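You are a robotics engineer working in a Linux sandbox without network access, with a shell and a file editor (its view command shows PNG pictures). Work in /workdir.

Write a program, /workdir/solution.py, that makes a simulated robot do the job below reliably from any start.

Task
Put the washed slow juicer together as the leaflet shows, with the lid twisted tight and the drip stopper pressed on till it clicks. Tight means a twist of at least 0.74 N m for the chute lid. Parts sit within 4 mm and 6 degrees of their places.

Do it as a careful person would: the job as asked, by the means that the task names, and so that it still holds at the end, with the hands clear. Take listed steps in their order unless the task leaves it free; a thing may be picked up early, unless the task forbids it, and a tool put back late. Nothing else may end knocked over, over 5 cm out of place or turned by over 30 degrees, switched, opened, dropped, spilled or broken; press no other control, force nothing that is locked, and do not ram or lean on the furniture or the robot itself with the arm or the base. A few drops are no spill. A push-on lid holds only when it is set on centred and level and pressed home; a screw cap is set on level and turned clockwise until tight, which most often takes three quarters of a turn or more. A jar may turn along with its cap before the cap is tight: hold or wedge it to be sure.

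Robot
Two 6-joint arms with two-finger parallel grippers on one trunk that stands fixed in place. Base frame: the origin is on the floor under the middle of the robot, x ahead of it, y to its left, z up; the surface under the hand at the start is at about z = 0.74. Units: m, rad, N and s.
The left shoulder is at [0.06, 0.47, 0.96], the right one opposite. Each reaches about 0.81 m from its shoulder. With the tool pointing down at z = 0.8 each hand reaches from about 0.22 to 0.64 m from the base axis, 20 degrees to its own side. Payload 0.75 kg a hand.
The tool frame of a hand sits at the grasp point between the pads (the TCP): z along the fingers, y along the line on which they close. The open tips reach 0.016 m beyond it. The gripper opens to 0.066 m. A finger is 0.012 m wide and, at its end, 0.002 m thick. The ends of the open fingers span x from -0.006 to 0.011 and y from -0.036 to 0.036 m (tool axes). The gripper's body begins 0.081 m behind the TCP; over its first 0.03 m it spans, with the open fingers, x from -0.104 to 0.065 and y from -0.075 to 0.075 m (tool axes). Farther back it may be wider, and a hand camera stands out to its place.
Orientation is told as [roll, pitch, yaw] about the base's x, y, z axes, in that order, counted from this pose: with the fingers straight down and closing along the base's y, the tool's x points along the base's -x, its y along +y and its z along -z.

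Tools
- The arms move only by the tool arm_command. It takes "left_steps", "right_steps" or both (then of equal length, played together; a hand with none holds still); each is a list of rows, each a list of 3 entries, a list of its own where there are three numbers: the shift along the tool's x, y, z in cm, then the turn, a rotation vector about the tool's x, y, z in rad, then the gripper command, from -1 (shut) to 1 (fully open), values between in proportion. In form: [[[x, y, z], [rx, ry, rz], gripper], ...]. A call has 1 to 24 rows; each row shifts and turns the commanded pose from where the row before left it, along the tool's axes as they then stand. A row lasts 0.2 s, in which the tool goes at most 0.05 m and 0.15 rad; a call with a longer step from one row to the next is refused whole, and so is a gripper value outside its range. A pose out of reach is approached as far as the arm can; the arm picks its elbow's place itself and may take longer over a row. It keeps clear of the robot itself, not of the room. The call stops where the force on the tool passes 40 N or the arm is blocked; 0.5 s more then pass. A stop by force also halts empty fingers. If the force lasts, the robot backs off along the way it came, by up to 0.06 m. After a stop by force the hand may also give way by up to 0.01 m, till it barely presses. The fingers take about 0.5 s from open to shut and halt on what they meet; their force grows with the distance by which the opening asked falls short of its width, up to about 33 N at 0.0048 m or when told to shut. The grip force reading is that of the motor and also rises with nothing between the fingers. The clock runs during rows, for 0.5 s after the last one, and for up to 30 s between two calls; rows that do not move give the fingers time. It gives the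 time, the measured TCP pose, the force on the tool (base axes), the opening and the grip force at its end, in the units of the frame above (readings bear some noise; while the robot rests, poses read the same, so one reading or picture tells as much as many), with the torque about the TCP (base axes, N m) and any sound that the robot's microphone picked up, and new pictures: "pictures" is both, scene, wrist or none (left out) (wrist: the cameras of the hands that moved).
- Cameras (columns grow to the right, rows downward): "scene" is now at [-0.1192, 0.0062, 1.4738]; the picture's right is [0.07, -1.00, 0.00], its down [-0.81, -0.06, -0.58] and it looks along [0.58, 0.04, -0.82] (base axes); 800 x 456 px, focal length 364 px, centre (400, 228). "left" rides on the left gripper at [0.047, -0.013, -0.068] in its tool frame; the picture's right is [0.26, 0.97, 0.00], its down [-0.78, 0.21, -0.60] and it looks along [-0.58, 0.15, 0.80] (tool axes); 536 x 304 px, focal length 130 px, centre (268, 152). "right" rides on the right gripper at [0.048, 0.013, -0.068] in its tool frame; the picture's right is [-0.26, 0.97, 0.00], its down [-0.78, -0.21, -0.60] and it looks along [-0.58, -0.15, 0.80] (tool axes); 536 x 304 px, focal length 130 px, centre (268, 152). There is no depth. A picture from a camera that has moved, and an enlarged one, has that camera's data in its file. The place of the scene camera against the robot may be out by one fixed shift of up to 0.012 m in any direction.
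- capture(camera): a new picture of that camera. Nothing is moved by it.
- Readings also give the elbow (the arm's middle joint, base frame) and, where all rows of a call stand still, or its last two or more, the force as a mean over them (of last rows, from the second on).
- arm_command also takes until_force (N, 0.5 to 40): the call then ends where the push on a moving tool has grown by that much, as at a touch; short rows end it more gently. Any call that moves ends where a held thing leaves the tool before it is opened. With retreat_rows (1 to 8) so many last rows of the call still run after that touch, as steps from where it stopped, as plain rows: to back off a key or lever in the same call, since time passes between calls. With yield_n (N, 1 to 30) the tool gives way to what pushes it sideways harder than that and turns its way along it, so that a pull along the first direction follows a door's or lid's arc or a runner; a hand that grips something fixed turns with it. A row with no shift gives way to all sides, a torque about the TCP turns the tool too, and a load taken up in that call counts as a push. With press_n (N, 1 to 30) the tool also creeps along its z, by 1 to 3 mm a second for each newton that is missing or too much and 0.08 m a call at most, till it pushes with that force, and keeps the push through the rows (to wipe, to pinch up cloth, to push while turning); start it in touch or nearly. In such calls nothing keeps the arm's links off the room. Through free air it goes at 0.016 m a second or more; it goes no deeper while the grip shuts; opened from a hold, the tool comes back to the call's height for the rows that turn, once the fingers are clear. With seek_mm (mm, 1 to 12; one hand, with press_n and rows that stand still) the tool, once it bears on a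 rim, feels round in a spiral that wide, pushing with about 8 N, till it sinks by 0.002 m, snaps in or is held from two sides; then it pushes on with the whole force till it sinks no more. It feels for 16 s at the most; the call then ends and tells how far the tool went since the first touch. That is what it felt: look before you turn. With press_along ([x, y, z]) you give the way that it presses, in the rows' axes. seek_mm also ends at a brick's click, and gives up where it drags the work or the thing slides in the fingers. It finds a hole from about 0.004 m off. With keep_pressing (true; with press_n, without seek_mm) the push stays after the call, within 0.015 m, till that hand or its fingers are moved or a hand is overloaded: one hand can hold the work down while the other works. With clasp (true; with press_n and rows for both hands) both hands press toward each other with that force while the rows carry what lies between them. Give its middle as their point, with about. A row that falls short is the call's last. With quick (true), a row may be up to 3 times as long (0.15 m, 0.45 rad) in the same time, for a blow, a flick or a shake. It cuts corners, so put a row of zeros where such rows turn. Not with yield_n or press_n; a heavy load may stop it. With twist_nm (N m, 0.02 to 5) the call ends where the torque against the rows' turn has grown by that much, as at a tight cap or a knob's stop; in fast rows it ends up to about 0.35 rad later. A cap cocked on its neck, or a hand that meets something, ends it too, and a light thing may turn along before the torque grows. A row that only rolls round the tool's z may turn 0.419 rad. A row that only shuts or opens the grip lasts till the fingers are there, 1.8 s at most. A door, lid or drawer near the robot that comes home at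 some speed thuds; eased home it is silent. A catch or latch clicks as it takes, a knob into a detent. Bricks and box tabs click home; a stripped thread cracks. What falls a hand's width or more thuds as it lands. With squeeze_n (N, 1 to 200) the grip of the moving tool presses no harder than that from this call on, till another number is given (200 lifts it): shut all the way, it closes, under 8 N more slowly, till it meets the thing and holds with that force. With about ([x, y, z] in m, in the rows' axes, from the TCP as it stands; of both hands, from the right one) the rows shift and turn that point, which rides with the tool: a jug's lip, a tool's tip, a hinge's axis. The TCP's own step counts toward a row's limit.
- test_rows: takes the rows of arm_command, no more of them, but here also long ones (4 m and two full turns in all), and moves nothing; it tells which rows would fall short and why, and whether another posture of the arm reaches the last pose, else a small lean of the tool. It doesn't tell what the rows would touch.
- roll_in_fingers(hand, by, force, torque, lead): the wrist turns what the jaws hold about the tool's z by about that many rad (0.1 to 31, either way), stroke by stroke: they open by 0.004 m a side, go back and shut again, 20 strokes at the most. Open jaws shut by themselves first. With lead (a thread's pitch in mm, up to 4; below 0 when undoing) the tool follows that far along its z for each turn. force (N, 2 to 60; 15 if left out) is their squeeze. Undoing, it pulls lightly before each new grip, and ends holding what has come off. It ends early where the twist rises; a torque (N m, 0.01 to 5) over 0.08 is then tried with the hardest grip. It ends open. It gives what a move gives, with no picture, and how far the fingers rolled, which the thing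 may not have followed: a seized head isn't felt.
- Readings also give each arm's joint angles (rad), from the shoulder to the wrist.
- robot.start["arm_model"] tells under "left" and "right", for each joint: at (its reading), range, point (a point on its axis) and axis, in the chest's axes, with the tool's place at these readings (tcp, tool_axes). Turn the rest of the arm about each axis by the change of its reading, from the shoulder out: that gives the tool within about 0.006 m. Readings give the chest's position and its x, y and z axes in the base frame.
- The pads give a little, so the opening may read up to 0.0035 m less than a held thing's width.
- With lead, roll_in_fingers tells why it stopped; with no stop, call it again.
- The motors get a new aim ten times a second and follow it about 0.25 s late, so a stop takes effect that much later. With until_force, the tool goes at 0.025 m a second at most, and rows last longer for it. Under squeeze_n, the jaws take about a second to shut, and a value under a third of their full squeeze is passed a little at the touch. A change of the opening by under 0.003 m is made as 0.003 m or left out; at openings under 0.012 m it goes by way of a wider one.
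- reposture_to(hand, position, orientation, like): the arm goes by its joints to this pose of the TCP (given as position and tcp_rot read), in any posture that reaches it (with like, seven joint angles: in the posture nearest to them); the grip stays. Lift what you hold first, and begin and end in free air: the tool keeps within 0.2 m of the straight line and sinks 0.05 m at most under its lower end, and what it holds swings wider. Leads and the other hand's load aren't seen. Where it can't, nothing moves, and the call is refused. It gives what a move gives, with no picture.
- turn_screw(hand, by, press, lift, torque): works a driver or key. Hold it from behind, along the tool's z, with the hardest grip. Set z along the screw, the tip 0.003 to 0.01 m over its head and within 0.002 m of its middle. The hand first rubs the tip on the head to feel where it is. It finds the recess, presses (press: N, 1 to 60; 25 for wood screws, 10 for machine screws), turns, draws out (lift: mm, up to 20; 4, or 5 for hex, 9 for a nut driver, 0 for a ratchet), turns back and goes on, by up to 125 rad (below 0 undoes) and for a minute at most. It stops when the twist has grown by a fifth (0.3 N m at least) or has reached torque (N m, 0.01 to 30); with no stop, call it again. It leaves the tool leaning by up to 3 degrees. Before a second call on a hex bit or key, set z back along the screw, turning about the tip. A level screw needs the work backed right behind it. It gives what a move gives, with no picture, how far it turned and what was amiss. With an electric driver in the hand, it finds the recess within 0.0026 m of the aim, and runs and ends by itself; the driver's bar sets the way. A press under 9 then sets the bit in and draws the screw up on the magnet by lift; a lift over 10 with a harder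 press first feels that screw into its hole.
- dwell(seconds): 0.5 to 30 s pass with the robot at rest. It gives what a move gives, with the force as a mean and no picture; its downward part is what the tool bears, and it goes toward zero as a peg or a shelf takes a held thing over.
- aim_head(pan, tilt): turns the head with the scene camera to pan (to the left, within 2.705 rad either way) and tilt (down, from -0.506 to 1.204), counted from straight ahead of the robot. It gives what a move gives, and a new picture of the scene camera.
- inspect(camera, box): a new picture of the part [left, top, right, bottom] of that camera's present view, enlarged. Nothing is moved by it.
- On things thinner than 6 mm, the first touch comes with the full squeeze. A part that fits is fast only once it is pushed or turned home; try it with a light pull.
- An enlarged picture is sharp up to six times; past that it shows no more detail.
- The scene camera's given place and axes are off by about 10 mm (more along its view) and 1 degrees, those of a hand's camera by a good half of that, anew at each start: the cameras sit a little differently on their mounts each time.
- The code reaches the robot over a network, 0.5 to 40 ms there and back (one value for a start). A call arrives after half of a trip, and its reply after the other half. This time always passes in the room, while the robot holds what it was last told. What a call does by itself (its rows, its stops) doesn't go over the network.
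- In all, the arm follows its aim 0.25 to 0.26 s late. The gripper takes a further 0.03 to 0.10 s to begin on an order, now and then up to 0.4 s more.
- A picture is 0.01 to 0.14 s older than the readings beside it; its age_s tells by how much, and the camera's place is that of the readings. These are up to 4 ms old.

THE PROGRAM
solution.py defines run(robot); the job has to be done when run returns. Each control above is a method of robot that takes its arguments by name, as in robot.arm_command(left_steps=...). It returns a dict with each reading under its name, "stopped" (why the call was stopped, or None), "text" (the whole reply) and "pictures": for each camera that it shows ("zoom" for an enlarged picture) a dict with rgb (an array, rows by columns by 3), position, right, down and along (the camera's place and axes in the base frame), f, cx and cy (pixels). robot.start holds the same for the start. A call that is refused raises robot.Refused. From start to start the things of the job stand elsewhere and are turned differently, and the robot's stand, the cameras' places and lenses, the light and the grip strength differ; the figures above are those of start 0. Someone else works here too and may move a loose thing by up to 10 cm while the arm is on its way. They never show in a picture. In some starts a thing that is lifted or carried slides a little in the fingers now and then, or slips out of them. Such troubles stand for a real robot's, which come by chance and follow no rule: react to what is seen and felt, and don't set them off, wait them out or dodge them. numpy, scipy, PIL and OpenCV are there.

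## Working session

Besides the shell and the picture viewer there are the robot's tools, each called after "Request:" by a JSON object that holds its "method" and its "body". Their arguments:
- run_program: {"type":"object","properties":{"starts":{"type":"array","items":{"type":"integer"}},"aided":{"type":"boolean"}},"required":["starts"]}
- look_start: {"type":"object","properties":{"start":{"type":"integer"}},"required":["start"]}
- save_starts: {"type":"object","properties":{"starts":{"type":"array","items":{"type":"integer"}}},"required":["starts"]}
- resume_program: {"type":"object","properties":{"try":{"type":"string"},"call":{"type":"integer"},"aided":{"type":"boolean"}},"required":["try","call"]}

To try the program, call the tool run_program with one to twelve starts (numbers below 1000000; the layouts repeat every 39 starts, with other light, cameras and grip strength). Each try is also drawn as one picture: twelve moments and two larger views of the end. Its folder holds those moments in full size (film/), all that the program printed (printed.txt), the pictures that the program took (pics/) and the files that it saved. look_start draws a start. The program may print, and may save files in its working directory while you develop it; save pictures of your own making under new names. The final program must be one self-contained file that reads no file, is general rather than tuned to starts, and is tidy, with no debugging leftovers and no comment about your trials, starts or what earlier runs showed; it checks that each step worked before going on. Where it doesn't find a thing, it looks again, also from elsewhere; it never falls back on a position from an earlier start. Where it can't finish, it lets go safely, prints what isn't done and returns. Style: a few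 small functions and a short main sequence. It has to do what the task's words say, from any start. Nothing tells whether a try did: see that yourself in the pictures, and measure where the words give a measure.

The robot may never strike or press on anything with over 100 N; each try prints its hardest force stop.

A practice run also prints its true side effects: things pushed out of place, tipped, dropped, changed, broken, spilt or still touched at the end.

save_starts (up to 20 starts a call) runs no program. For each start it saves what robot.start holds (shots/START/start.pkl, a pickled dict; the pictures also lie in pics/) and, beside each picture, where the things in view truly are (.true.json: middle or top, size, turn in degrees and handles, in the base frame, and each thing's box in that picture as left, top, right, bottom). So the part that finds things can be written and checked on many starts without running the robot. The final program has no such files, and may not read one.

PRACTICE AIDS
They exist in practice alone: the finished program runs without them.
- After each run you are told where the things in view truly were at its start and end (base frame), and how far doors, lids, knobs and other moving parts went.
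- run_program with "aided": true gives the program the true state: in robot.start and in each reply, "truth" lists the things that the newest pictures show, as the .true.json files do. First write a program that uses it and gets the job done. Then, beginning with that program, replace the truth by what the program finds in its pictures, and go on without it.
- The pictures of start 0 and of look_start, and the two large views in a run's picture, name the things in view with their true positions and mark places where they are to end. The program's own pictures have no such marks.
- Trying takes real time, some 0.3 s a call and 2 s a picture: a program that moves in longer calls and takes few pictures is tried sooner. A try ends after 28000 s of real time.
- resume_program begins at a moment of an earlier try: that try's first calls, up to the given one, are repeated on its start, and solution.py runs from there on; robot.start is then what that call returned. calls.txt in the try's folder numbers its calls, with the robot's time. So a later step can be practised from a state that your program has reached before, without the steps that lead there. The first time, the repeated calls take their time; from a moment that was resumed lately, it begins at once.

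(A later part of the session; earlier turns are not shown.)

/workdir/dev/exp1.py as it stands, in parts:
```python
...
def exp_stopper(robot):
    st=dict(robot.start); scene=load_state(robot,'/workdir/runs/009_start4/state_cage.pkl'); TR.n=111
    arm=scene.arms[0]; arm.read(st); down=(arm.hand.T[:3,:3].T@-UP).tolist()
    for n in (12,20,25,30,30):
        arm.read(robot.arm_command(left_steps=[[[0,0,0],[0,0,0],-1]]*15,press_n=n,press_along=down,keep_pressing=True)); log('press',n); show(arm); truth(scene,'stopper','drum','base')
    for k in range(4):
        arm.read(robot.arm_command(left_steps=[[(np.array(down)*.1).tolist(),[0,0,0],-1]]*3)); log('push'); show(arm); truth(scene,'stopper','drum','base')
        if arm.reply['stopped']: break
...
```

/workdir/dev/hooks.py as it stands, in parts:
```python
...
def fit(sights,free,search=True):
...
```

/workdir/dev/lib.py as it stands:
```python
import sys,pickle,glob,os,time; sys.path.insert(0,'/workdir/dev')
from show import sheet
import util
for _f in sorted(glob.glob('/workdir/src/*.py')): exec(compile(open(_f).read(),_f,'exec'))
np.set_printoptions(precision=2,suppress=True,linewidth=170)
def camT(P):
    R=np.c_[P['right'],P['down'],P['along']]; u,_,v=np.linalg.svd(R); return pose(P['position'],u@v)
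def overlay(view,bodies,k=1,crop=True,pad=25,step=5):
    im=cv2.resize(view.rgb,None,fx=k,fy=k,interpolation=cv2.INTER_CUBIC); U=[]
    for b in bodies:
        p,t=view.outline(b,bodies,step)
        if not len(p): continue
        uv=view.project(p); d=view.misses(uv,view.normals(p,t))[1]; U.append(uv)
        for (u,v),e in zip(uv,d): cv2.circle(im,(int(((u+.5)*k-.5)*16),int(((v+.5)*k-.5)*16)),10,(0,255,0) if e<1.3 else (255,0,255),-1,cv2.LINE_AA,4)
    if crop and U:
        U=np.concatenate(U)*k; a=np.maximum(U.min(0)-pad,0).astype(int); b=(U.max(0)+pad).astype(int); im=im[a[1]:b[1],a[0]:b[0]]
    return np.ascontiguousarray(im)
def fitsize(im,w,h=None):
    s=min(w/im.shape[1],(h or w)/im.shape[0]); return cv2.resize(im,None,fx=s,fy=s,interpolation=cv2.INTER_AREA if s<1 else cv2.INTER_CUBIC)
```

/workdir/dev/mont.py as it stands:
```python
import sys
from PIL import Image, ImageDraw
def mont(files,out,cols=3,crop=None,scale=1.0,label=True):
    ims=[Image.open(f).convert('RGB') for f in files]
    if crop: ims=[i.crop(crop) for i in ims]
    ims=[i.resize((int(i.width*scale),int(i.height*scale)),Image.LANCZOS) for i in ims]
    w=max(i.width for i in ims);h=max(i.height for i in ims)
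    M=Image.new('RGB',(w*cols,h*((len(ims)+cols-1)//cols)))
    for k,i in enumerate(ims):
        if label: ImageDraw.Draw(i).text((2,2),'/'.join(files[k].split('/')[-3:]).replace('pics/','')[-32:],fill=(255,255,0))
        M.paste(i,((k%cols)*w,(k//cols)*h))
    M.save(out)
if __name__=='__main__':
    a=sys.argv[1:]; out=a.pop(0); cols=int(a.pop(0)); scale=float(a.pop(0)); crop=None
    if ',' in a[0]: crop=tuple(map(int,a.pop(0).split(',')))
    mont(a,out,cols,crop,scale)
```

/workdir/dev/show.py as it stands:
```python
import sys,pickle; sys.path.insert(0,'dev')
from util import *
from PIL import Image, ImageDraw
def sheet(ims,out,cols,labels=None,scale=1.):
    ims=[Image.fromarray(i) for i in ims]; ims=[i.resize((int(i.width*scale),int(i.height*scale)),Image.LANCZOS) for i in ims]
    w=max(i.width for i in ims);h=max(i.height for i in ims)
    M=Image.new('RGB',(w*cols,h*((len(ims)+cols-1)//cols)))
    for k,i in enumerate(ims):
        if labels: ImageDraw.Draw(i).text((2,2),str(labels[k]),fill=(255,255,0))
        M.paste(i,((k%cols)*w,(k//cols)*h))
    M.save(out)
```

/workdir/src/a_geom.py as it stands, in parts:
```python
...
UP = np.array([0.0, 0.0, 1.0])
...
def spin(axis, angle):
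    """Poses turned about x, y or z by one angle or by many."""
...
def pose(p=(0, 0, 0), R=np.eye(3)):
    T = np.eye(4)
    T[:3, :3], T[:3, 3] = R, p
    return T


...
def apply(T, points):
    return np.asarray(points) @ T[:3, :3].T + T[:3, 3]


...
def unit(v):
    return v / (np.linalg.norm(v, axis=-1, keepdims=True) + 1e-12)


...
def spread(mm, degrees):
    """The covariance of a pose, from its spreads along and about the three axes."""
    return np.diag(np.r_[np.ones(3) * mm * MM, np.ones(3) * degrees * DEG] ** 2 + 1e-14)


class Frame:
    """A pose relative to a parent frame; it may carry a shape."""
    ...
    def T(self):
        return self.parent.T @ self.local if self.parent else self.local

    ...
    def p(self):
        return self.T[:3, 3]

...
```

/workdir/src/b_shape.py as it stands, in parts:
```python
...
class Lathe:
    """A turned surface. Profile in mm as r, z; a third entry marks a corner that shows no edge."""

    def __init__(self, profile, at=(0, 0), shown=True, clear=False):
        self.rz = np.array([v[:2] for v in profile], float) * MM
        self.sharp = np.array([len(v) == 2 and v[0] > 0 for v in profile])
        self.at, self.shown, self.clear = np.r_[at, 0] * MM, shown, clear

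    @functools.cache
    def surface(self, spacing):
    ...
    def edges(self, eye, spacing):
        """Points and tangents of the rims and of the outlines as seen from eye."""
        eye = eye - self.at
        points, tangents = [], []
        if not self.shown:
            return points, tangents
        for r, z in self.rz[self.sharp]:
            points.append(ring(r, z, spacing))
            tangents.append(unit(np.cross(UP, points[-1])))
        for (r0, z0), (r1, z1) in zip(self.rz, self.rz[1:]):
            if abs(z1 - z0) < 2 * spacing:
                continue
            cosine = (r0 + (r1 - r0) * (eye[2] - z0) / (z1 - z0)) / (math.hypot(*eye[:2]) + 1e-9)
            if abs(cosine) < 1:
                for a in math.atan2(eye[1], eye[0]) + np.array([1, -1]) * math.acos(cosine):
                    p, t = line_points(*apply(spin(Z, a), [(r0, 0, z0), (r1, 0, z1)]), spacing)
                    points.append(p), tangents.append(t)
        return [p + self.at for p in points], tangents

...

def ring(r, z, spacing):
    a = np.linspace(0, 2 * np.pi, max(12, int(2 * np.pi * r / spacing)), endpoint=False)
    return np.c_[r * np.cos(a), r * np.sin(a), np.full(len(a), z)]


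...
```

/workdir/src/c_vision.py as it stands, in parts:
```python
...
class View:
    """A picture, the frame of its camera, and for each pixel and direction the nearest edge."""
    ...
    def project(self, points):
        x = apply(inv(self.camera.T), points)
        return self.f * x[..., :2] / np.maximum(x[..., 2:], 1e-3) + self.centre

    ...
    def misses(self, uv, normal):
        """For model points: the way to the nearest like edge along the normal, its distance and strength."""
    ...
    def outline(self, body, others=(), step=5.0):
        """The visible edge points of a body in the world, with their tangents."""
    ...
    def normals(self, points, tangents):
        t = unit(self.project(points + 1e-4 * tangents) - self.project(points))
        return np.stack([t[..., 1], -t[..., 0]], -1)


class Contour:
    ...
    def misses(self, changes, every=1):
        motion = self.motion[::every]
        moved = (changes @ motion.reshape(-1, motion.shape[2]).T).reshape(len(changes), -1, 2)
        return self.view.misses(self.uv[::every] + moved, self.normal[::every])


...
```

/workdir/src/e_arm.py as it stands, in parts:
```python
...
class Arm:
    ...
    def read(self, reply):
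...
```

```bash
cd /workdir; grep -h 'fit.*seal' runs/009_start0/log.txt runs/009_start1/log.txt | cut -c1-110 | awk '{print $1,$2,$4,$5,$6,$7,$8,$9}' | tr '\n' ';'; ls runs/009_start0/fit1[0-5]* runs/009_start1/fit1[0-5]*; python3 dev/mont.py view/m.png 2 0.6 runs/009_start0/fit118.jpg runs/009_start0/fit13[5-9].jpg runs/009_start1/fit12[0-9].jpg
```

```text
68 94s seal:0.97 stop:0.90 push:0.65 f:1.00 f:0.98 |;74 102s seal:0.61 stop:0.60 push:0.40 f:1.00 f:0.98 |;77 108s base:0.68 drum:0.78 seal:0.54 f:0.90 | hand;79 108s base:0.68 drum:0.77 seal:0.68 f:0.94 | hand;82 113s base:0.71 drum:0.74 seal:0.66 f:0.94 | hand;85 116s base:0.70 drum:0.75 seal:0.65 f:0.70 | hand;88 118s base:0.69 drum:0.74 seal:0.65 f:0.98 | hand;92 122s base:0.67 drum:0.72 seal:0.65 f:0.86 | hand;99 128s base:0.68 drum:0.70 seal:0.63 f:0.84 | hand;104 134s base:0.63 drum:0.76 seal:0.17 f:0.98 | hand;118 160s base:0.86 drum:0.61 seal:0.33 stop:0.52 f:1.00 |;120 160s base:0.88 drum:0.59 seal:0.23 stop:0.53 f:1.00 |;134 186s base:0.65 drum:0.71 seal:0.10 cage:0.89 stop:0.02 f:0.90;137 189s base:0.65 drum:0.73 seal:0.12 cage:0.89 stop:0.07 f:0.82;140 193s base:0.67 drum:0.67 seal:0.07 cage:0.80 stop:0.08 f:0.85;146 198s base:0.68 drum:0.68 seal:0.06 cage:0.77 stop:0.08 f:0.85;151 204s base:0.70 drum:0.79 seal:0.09 cage:0.75 stop:0.03 f:0.84;163 229s base:0.75 drum:0.77 seal:0.15 cage:0.71 bask:0.94 stop:0.02;167 234s base:0.73 drum:0.78 seal:0.07 cage:0.69 bask:0.93 stop:0.02;172 240s base:0.70 drum:0.76 seal:0.09 cage:0.63 bask:0.92 stop:0.01;177 245s base:0.71 drum:0.82 seal:0.09 cage:0.71 bask:0.87 stop:0.02;194 272s base:0.66 drum:0.80 seal:0.05 stop:0.05 cage:0.55 bask:0.56;197 275s base:0.64 drum:0.79 seal:0.03 stop:0.03 cage:0.57 bask:0.55;201 279s base:0.69 drum:0.81 seal:0.07 stop:0.04 cage:0.61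 bask:0.67;219 296s base:0.72 drum:0.78 seal:0.00 cage:0.51 bask:0.74 auge:0.81;224 302s base:0.71 drum:0.78 seal:0.05 stop:0.02 cage:0.59 bask:0.77;21 20s base:0.83 drum:0.75 seal:0.97 stop:0.80 cage:0.85 bask:0.99;68 90s seal:0.97 bask:0.98 | hand [-1.2 0.7;77 103s seal:0.64 bask:0.86 | hand [-0.2 0.1;80 109s base:0.64 drum:0.77 seal:0.58 | hand [-0.9;84 114s base:0.62 drum:0.76 seal:0.65 | hand [-0.4;91 120s base:0.57 drum:0.73 seal:0.67 | hand [;96 125s base:0.62 drum:0.76 seal:0.07 | hand [-0.2;123 164s base:0.67 drum:0.75 cage:0.88 seal:0.01 | hand;126 167s base:0.70 drum:0.72 seal:0.02 cage:0.90 | hand;130 170s base:0.65 drum:0.76 seal:0.03 cage:0.85 | hand;136 177s base:0.68 drum:0.71 seal:0.05 cage:0.84 | hand;141 182s base:0.71 drum:0.81 cage:0.77 seal:0.00 | hand;153 203s base:0.79 drum:0.76 cage:0.76 bask:0.96 seal:0.00 |;157 208s base:0.82 drum:0.76 cage:0.65 bask:0.95 seal:0.02 f:0.10;160 210s base:0.81 drum:0.75 cage:0.65 bask:0.95 seal:0.00 f:0.05;173 224s base:0.76 drum:0.83 seal:0.00 cage:0.72 bask:0.90 |;185 244s base:0.72 drum:0.80 seal:0.10 cage:0.64 bask:0.60 auge:0.69;188 248s base:0.74 drum:0.78 seal:0.08 cage:0.60 bask:0.60 auge:0.91;192 252s base:0.73 drum:0.79 seal:0.07 cage:0.62 bask:0.68 auge:0.87;205 265s base:0.76 drum:0.77 seal:0.09 cage:0.62 bask:0.75 auge:0.91;210 271s base:0.77 drum:0.79 seal:0.19 cage:0.68 bask:0.80 auge:0.97;runs/009_start0/fit104.jpg
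runs/009_start0/fit108.jpg
runs/009_start0/fit114.jpg
runs/009_start0/fit118.jpg
runs/009_start0/fit120.jpg
runs/009_start0/fit126.jpg
runs/009_start0/fit131.jpg
runs/009_start0/fit134.jpg
runs/009_start0/fit137.jpg
runs/009_start0/fit140.jpg
runs/009_start0/fit146.jpg
runs/009_start0/fit151.jpg
runs/009_start0/fit154.jpg
runs/009_start0/fit159.jpg
runs/009_start1/fit105.jpg
runs/009_start1/fit107.jpg
runs/009_start1/fit113.jpg
runs/009_start1/fit120.jpg
runs/009_start1/fit123.jpg
runs/009_start1/fit126.jpg
runs/009_start1/fit130.jpg
runs/009_start1/fit136.jpg
runs/009_start1/fit141.jpg
runs/009_start1/fit144.jpg
runs/009_start1/fit150.jpg
runs/009_start1/fit153.jpg
runs/009_start1/fit157.jpg
```

View /workdir/view/m.png

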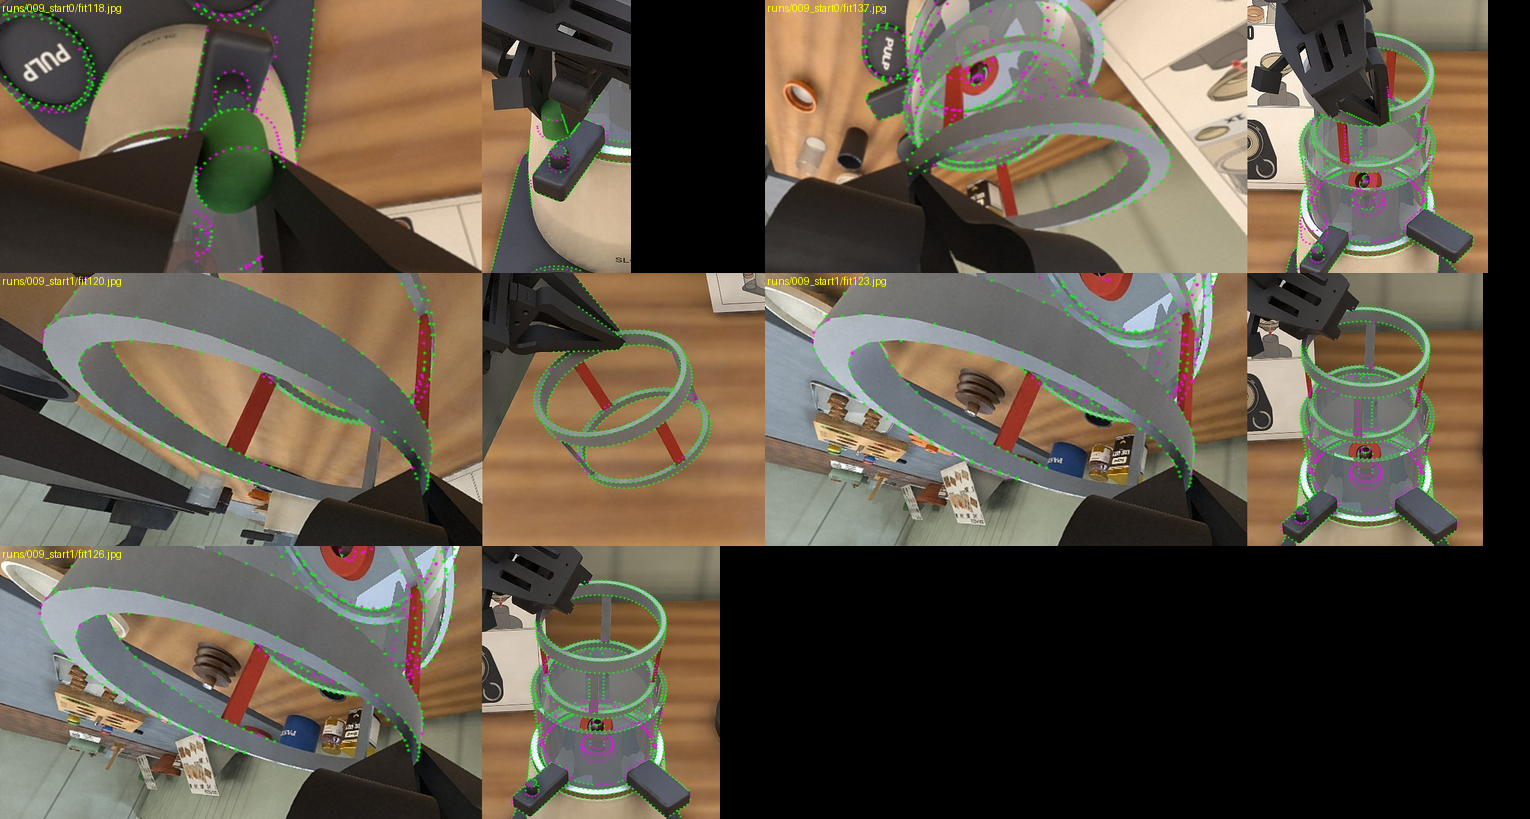

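```bash
cd /workdir; python3 - <<'E'
import glob,json,cv2,numpy as np
out=[]
for run,col,rng in (('009_start0','r',(60,125)),('009_start9','r',(70,115)),('009_start4','g',(90,165)),('009_start0','g',(110,140))):
  fs=sorted(glob.glob(f'runs/{run}/pics/*_zoom.png')); k=0
  for f in fs:
    n=int(f.split('/')[-1][:3])
    if not rng[0]<=n<=rng[1]: continue
    im=cv2.imread(f); b,g,r=im.astype(float).transpose(2,0,1)
    m=((r>2.2*g+10)&(r>2.2*b)) if col=='r' else ((g>1.4*r+4)&(g>1.4*b))
    if m.sum()<1500 or im.shape[1]!=536: continue
    k+=1
    if k%2 and k>1: continue
    v,u=np.nonzero(m); cu,cv=int(np.median(u)),int(np.median(v)); s=80
    c=cv2.copyMakeBorder(im,s,s,s,s,0)[cv:cv+2*s,cu:cu+2*s]; c=cv2.resize((255*(c/255.)**.6).astype('uint8'),None,fx=2,fy=2,interpolation=cv2.INTER_CUBIC)
    cv2.putText(c,f[5:15]+' %d'%n,(2,12),0,.4,(0,255,255)); out.append(c)
out=out[:20]
while len(out)%5: out.append(out[0]*0)
cv2.imwrite('view/m.png',np.vstack([np.hstack(out[i:i+5]) for i in range(0,len(out),5)]))
E
```

```text
(no output)
```

View /workdir/view/m.png

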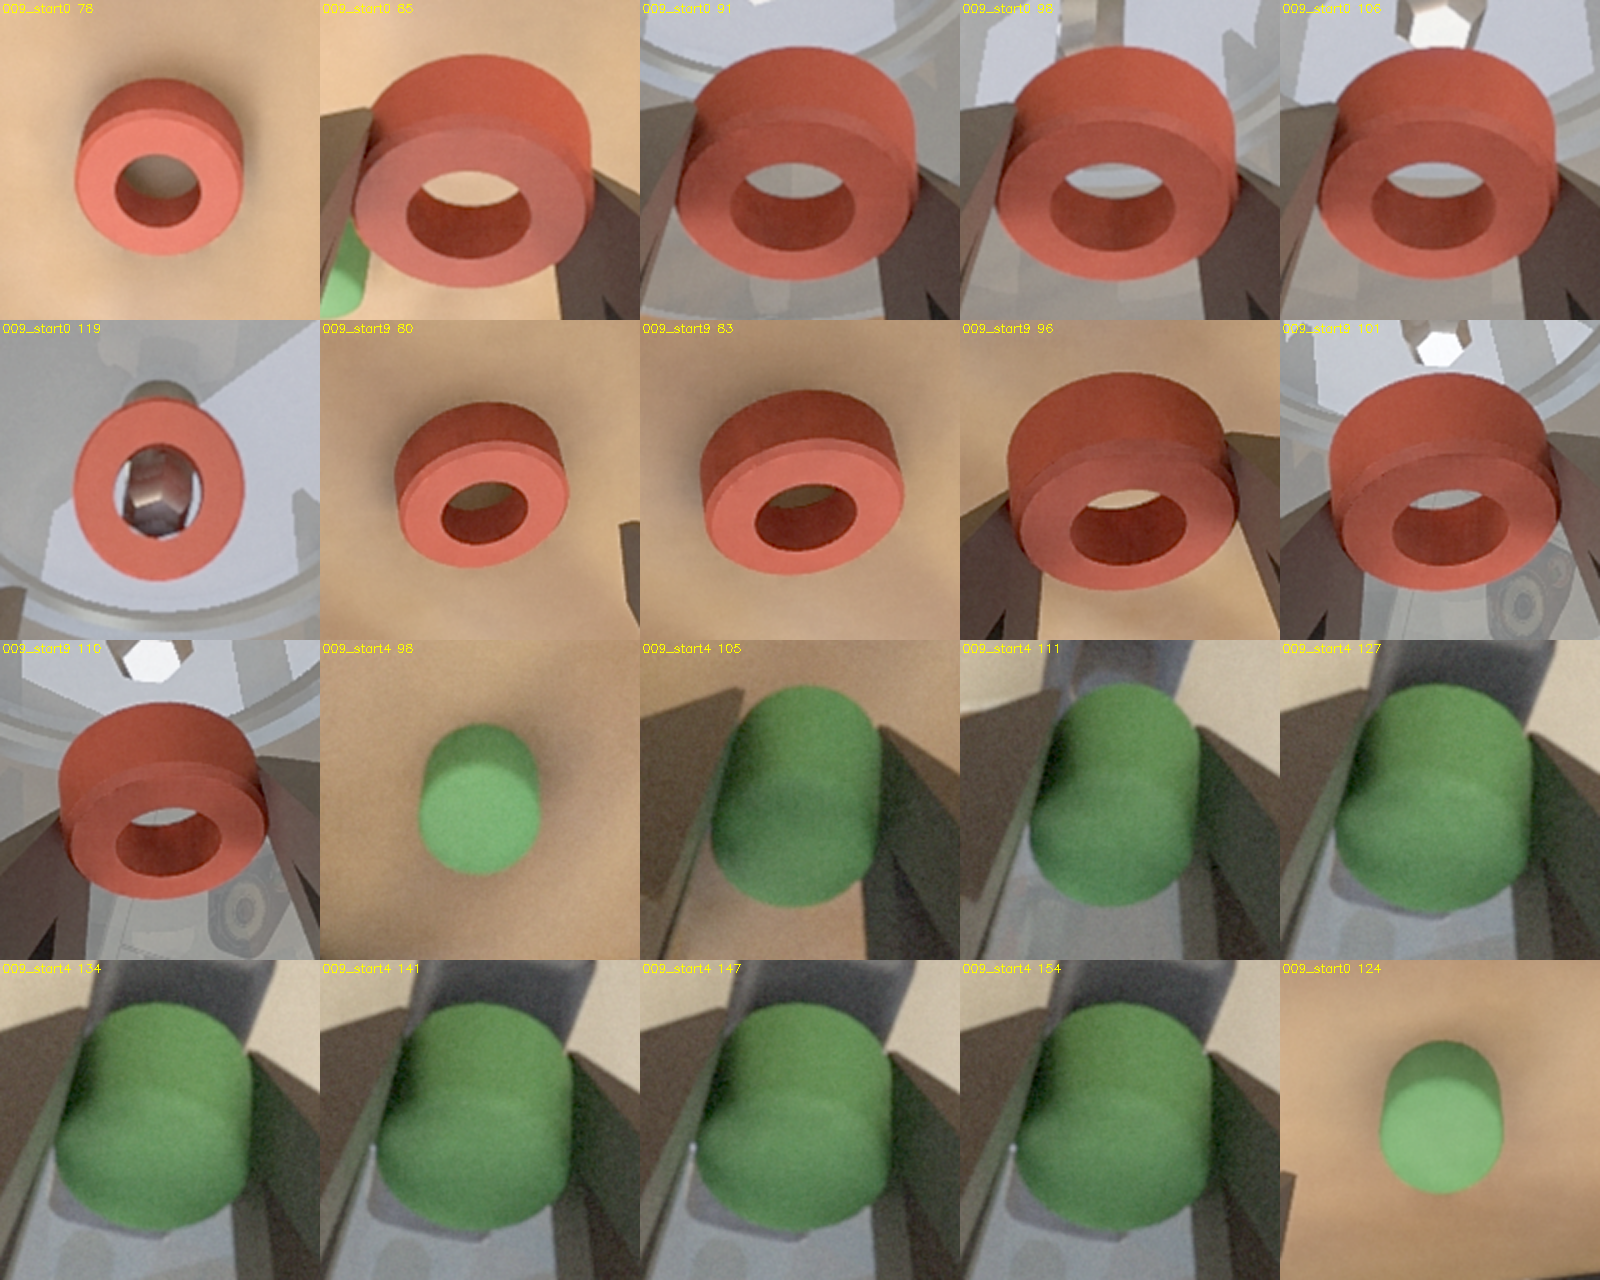

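```bash
cd /workdir; export OMP_NUM_THREADS=1 OPENBLAS_NUM_THREADS=1; python3 - <<'E'
s=open('src/b_shape.py').read()
s=s.replace('''a third entry marks a corner that shows no edge."""''','''a third entry marks a corner that shows only in outline."""''')
s=s.replace('''        for r, z in self.rz[self.sharp]:
            points.append(ring(r, z, spacing))
            tangents.append(unit(np.cross(UP, points[-1])))
''','''        slopes = np.diff(self.rz, axis=0)
        for k, (r, z) in enumerate(self.rz):
            rim = ring(r, z, spacing)
            if r and not self.sharp[k]:
                outward = (rim[:, :2] @ eye[:2]) / r - r
                facing = [dz * outward > dr * (eye[2] - z) for dr, dz in slopes[max(k - 1, 0):k + 1]]
                rim = rim[facing[0] != facing[-1]]
            if r:
                points.append(rim), tangents.append(unit(np.cross(UP, rim)))
''')
s=s.replace("np.array([len(v) == 2 and v[0] > 0 for v in profile])","[len(v) == 2 for v in profile]")
open('src/b_shape.py','w').write(s)
E
cat > dev/cal4.py <<'E'
from lib import *
import json
from scipy.optimize import minimize
def load(run,col,rng,w):
    out=[]
    for f in sorted(glob.glob(f'/workdir/runs/{run}/pics/*_zoom.png')):
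        n=int(f.split('/')[-1][:3])
        if not rng[0]<=n<=rng[1]: continue
        im=cv2.imread(f)[...,::-1]; r,g,b=im.astype(float).transpose(2,0,1)
        m=((r>2.2*g+10)&(r>2.2*b)) if col=='r' else ((g>1.4*r+4)&(g>1.4*b))
        if m.sum()<1500 or im.shape[1]!=536: continue
        P=json.load(open(f[:-3]+'json')); P['rgb']=im; cam=Frame(camT(P)); v,u=np.nonzero(m)
        ray=np.array([(np.median(u)-P['cx'])/P['f'],(np.median(v)-P['cy'])/P['f'],1])
        d=w*P['f']/np.ptp(np.percentile(u,[.5,99.5]))*np.hypot(1,ray[0])
        out.append((View(P,cam),Frame(pose(apply(cam.T,ray*d)-UP*.007),name='x'),f))
    return out
def seal(p): return [Lathe([(p[0],p[1]),(p[2],0,0),(15,0),(15,p[3],0),(p[4],10,0),(p[0],10),(p[0],p[1],0)])]
def stopper(p): return [Lathe([(0,0),(11,0),(p[0],p[1],0),(p[2],p[3],0),(9,18,0),(0,18)])]
def calib(data,make,p0):
    def score(p,search=False):
        sh=make(p); S=[]
        for v,b,f in data:
            b.shape=sh; keep=b.local
            fit([(v,[b])],{b:spread(np.array([4,4,4]),np.array([5,5,0]))},search)
            pt,t=v.outline(b,[b],3); d=v.misses(v.project(pt),v.normals(pt,t))[1]; S.append(np.mean(1/(1+(d/.7)**2)))
        return -np.mean(S)
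    score(p0,True); print(score(p0,True))
    r=minimize(score,p0,method='Nelder-Mead',options=dict(maxfev=90,initial_simplex=np.r_[[p0],p0+np.eye(len(p0))*.3])); print(r.x,r.fun); score(r.x)
    return [fitsize(overlay(v,[b],3,pad=20),300) for v,b,f in data]
A=load('009_start0','r',(75,108),.03)[::2]+load('009_start9','r',(78,112),.03)[::2]+load('009_start1','r',(75,105),.03)[::2]
B=load('009_start4','g',(90,135),.022)[::2]+load('009_start0','g',(120,140),.022)+load('009_start13','g',(85,115),.022)
print(len(A),len(B))
ims=calib(A[:10],seal,np.array([7.6,1.2,8.8,8.8,14.1]))+calib(B[:10],stopper,np.array([11,16,10.4,17.4]))
ims=[cv2.copyMakeBorder(i,0,300-i.shape[0],0,300-i.shape[1],0) for i in ims]
while len(ims)%5: ims.append(ims[0]*0)
cv2.imwrite('/workdir/view/m.png',np.vstack([np.hstack(ims[i:i+5]) for i in range(0,len(ims),5)])[...,::-1])
E
time python3 dev/cal4.py
```

```text
11 12
-0.558784010468566
[ 7.58  0.12 10.24  8.19 13.64] -0.6361715029514114
-0.6383846948832791
[10.99 15.52 10.52 16.46] -0.6877751004331601
real	0m38.109s
user	0m37.486s
sys	0m0.436s
```

View /workdir/view/m.png

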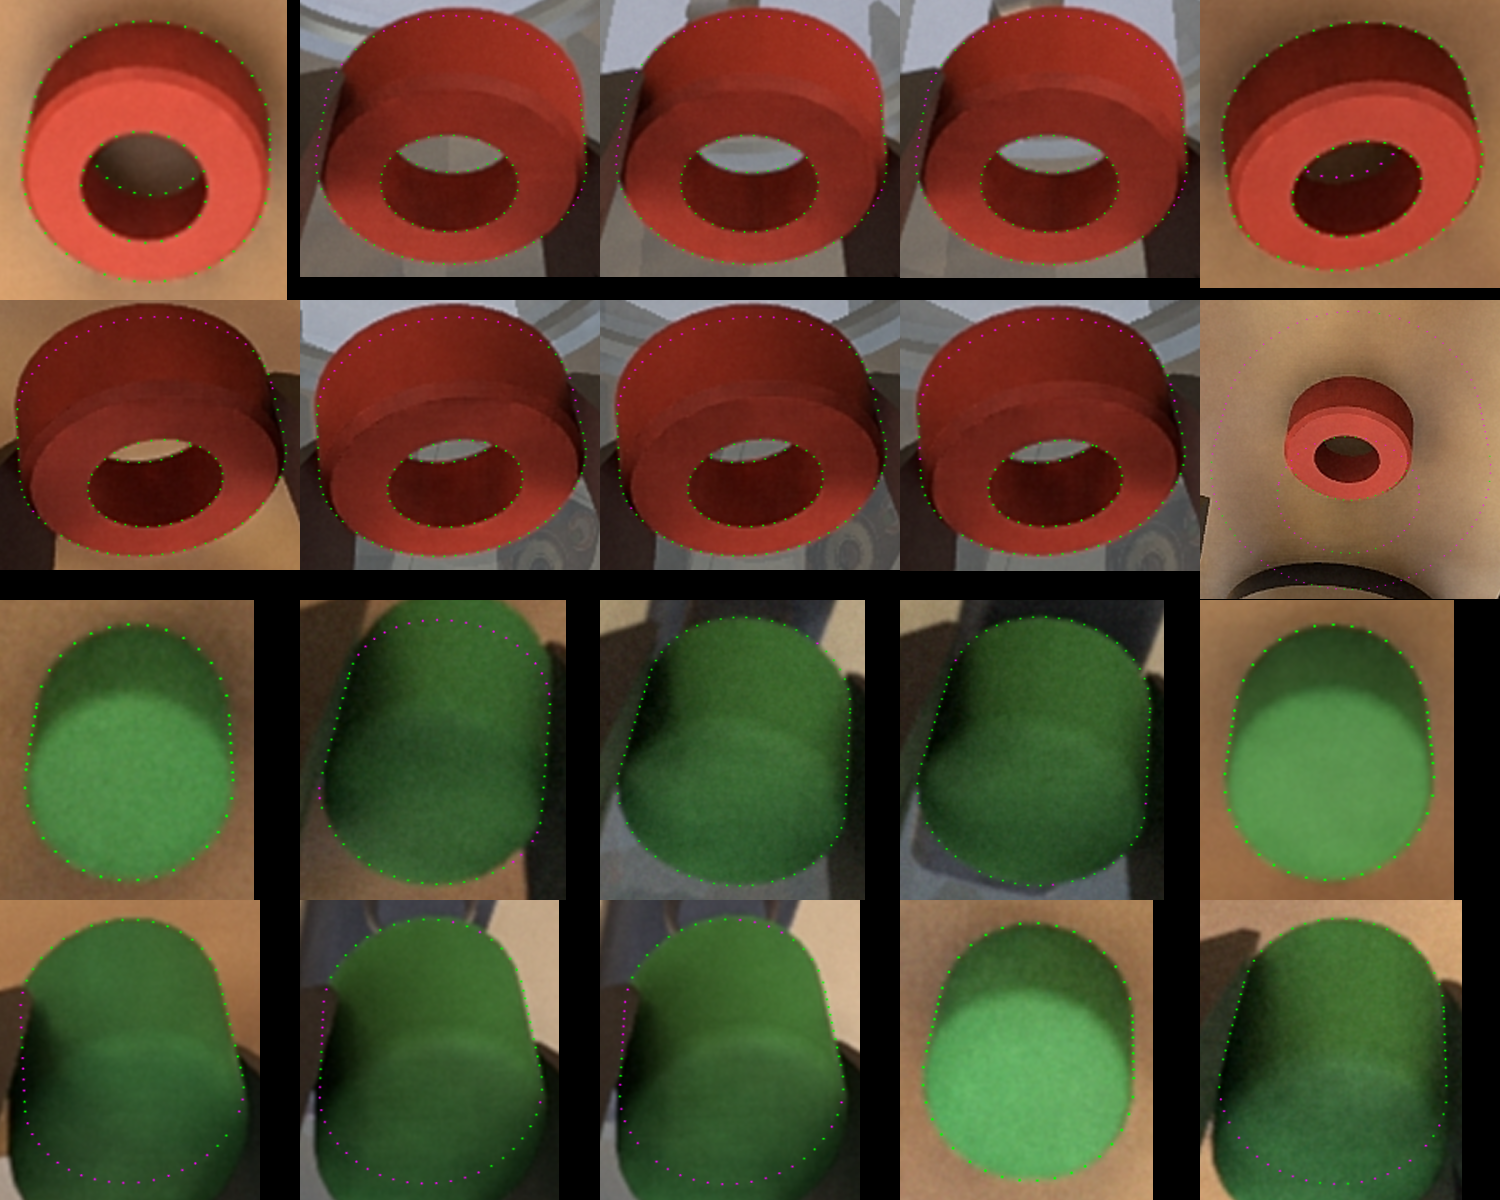

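```bash
cd /workdir; export OMP_NUM_THREADS=1 OPENBLAS_NUM_THREADS=1; python3 - <<'E'
s=open('src/b_shape.py').read()
s=s.replace('''def ring(r, z, spacing):''','''class Squashed:
    """A piece stretched along x, y and z by these factors."""

    def __init__(self, piece, factors):
        self.piece, self.factors, self.surface = piece, np.array(factors), piece.surface

    def edges(self, eye, spacing):
        points, tangents = self.piece.edges(eye / self.factors, spacing)
        return [p * self.factors for p in points], [unit(t * self.factors) for t in tangents]

    def hides(self, eye, points):
        return self.piece.hides(eye / self.factors, points / self.factors)


def ring(r, z, spacing):''')
open('src/b_shape.py','w').write(s)
s=open('dev/cal4.py').read()
s=s[:s.index("A=load(")]+'''
def turn_to_hand(data):
    for v,b,f in data:
        C=v.camera.T[:3,:3]; left='left' in json.load(open(f[:-3]+'json')).get('camera','') 
        y=C@np.array([.97,.21*(-1 if 'start9' in f else 1),.15*(-1 if 'start9' in f else 1)])
        b.local=pose(b.p)@spin(Z,math.atan2(y[1],y[0])-np.pi/2)
    return data
def nums(data,ok): return [d for d in data if ok(int(d[2].split('/')[-1][:3]))]
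ims=[]
A=load('009_start0','r',(75,80),.03)+load('009_start9','r',(78,90),.03)
ims+=calib(A,seal,np.array([7.6,.3,8.2,8.6,14]))[:2]
B=load('009_start4','g',(90,100),.022)+load('009_start0','g',(120,125),.022)+load('009_start13','g',(85,97),.022)
ims+=calib(B,stopper,np.array([11,16,10.4,17.4]))[:2]
for run,rng in(('009_start0',(85,108)),('009_start9',(96,112)),('009_start1',(88,103))):
    D=turn_to_hand(load(run,'r',rng,.027))[:4]; print(run,len(D))
    ims+=calib(D,lambda p:[Squashed(seal([7.55,.2,8,8.6,14])[0],[1+p[0]/10,1-p[1]/10,1])],np.array([1.,1.]))[:2]
for run,rng in(('009_start0',(128,140)),('009_start13',(100,115)),('009_start4',(110,130))):
    D=turn_to_hand(load(run,'g',rng,.019))[:4]; print(run,len(D))
    ims+=calib(D,lambda p:[Squashed(stopper([11,16,10.4,17.4])[0],[1+p[0]/10,1-p[1]/10,1])],np.array([1.,1.]))[:2]
'''+s[s.index("ims=[cv2.copy"):]
open('dev/cal5.py','w').write(s)
E
time python3 dev/cal5.py
```

```text
-0.8789619677928723
[ 7.63  0.2   8.17  8.96 13.96] -0.9083555237593132
-0.9462408547673624
[10.8  16.1   9.74 17.71] -0.9717231885433784
009_start0 4
-0.5690677436388735
[0.44 0.44] -0.7064845236866668
009_start9 4
-0.7217398581651867
[0.45 0.76] -0.8208318808164337
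009_start1 3
-0.597570161392083
[-0.11  0.74] -0.6438242565938707
009_start0 3
-0.7831589077963955
[0.69 1.12] -0.8120945706453662
009_start13 3
-0.7497035806476601
[1.1  0.86] -0.7709576939280893
009_start4 3
-0.5307497173360679
[0.02 1.17] -0.6219767458313741
real	0m45.850s
user	0m45.358s
sys	0m0.417s
```

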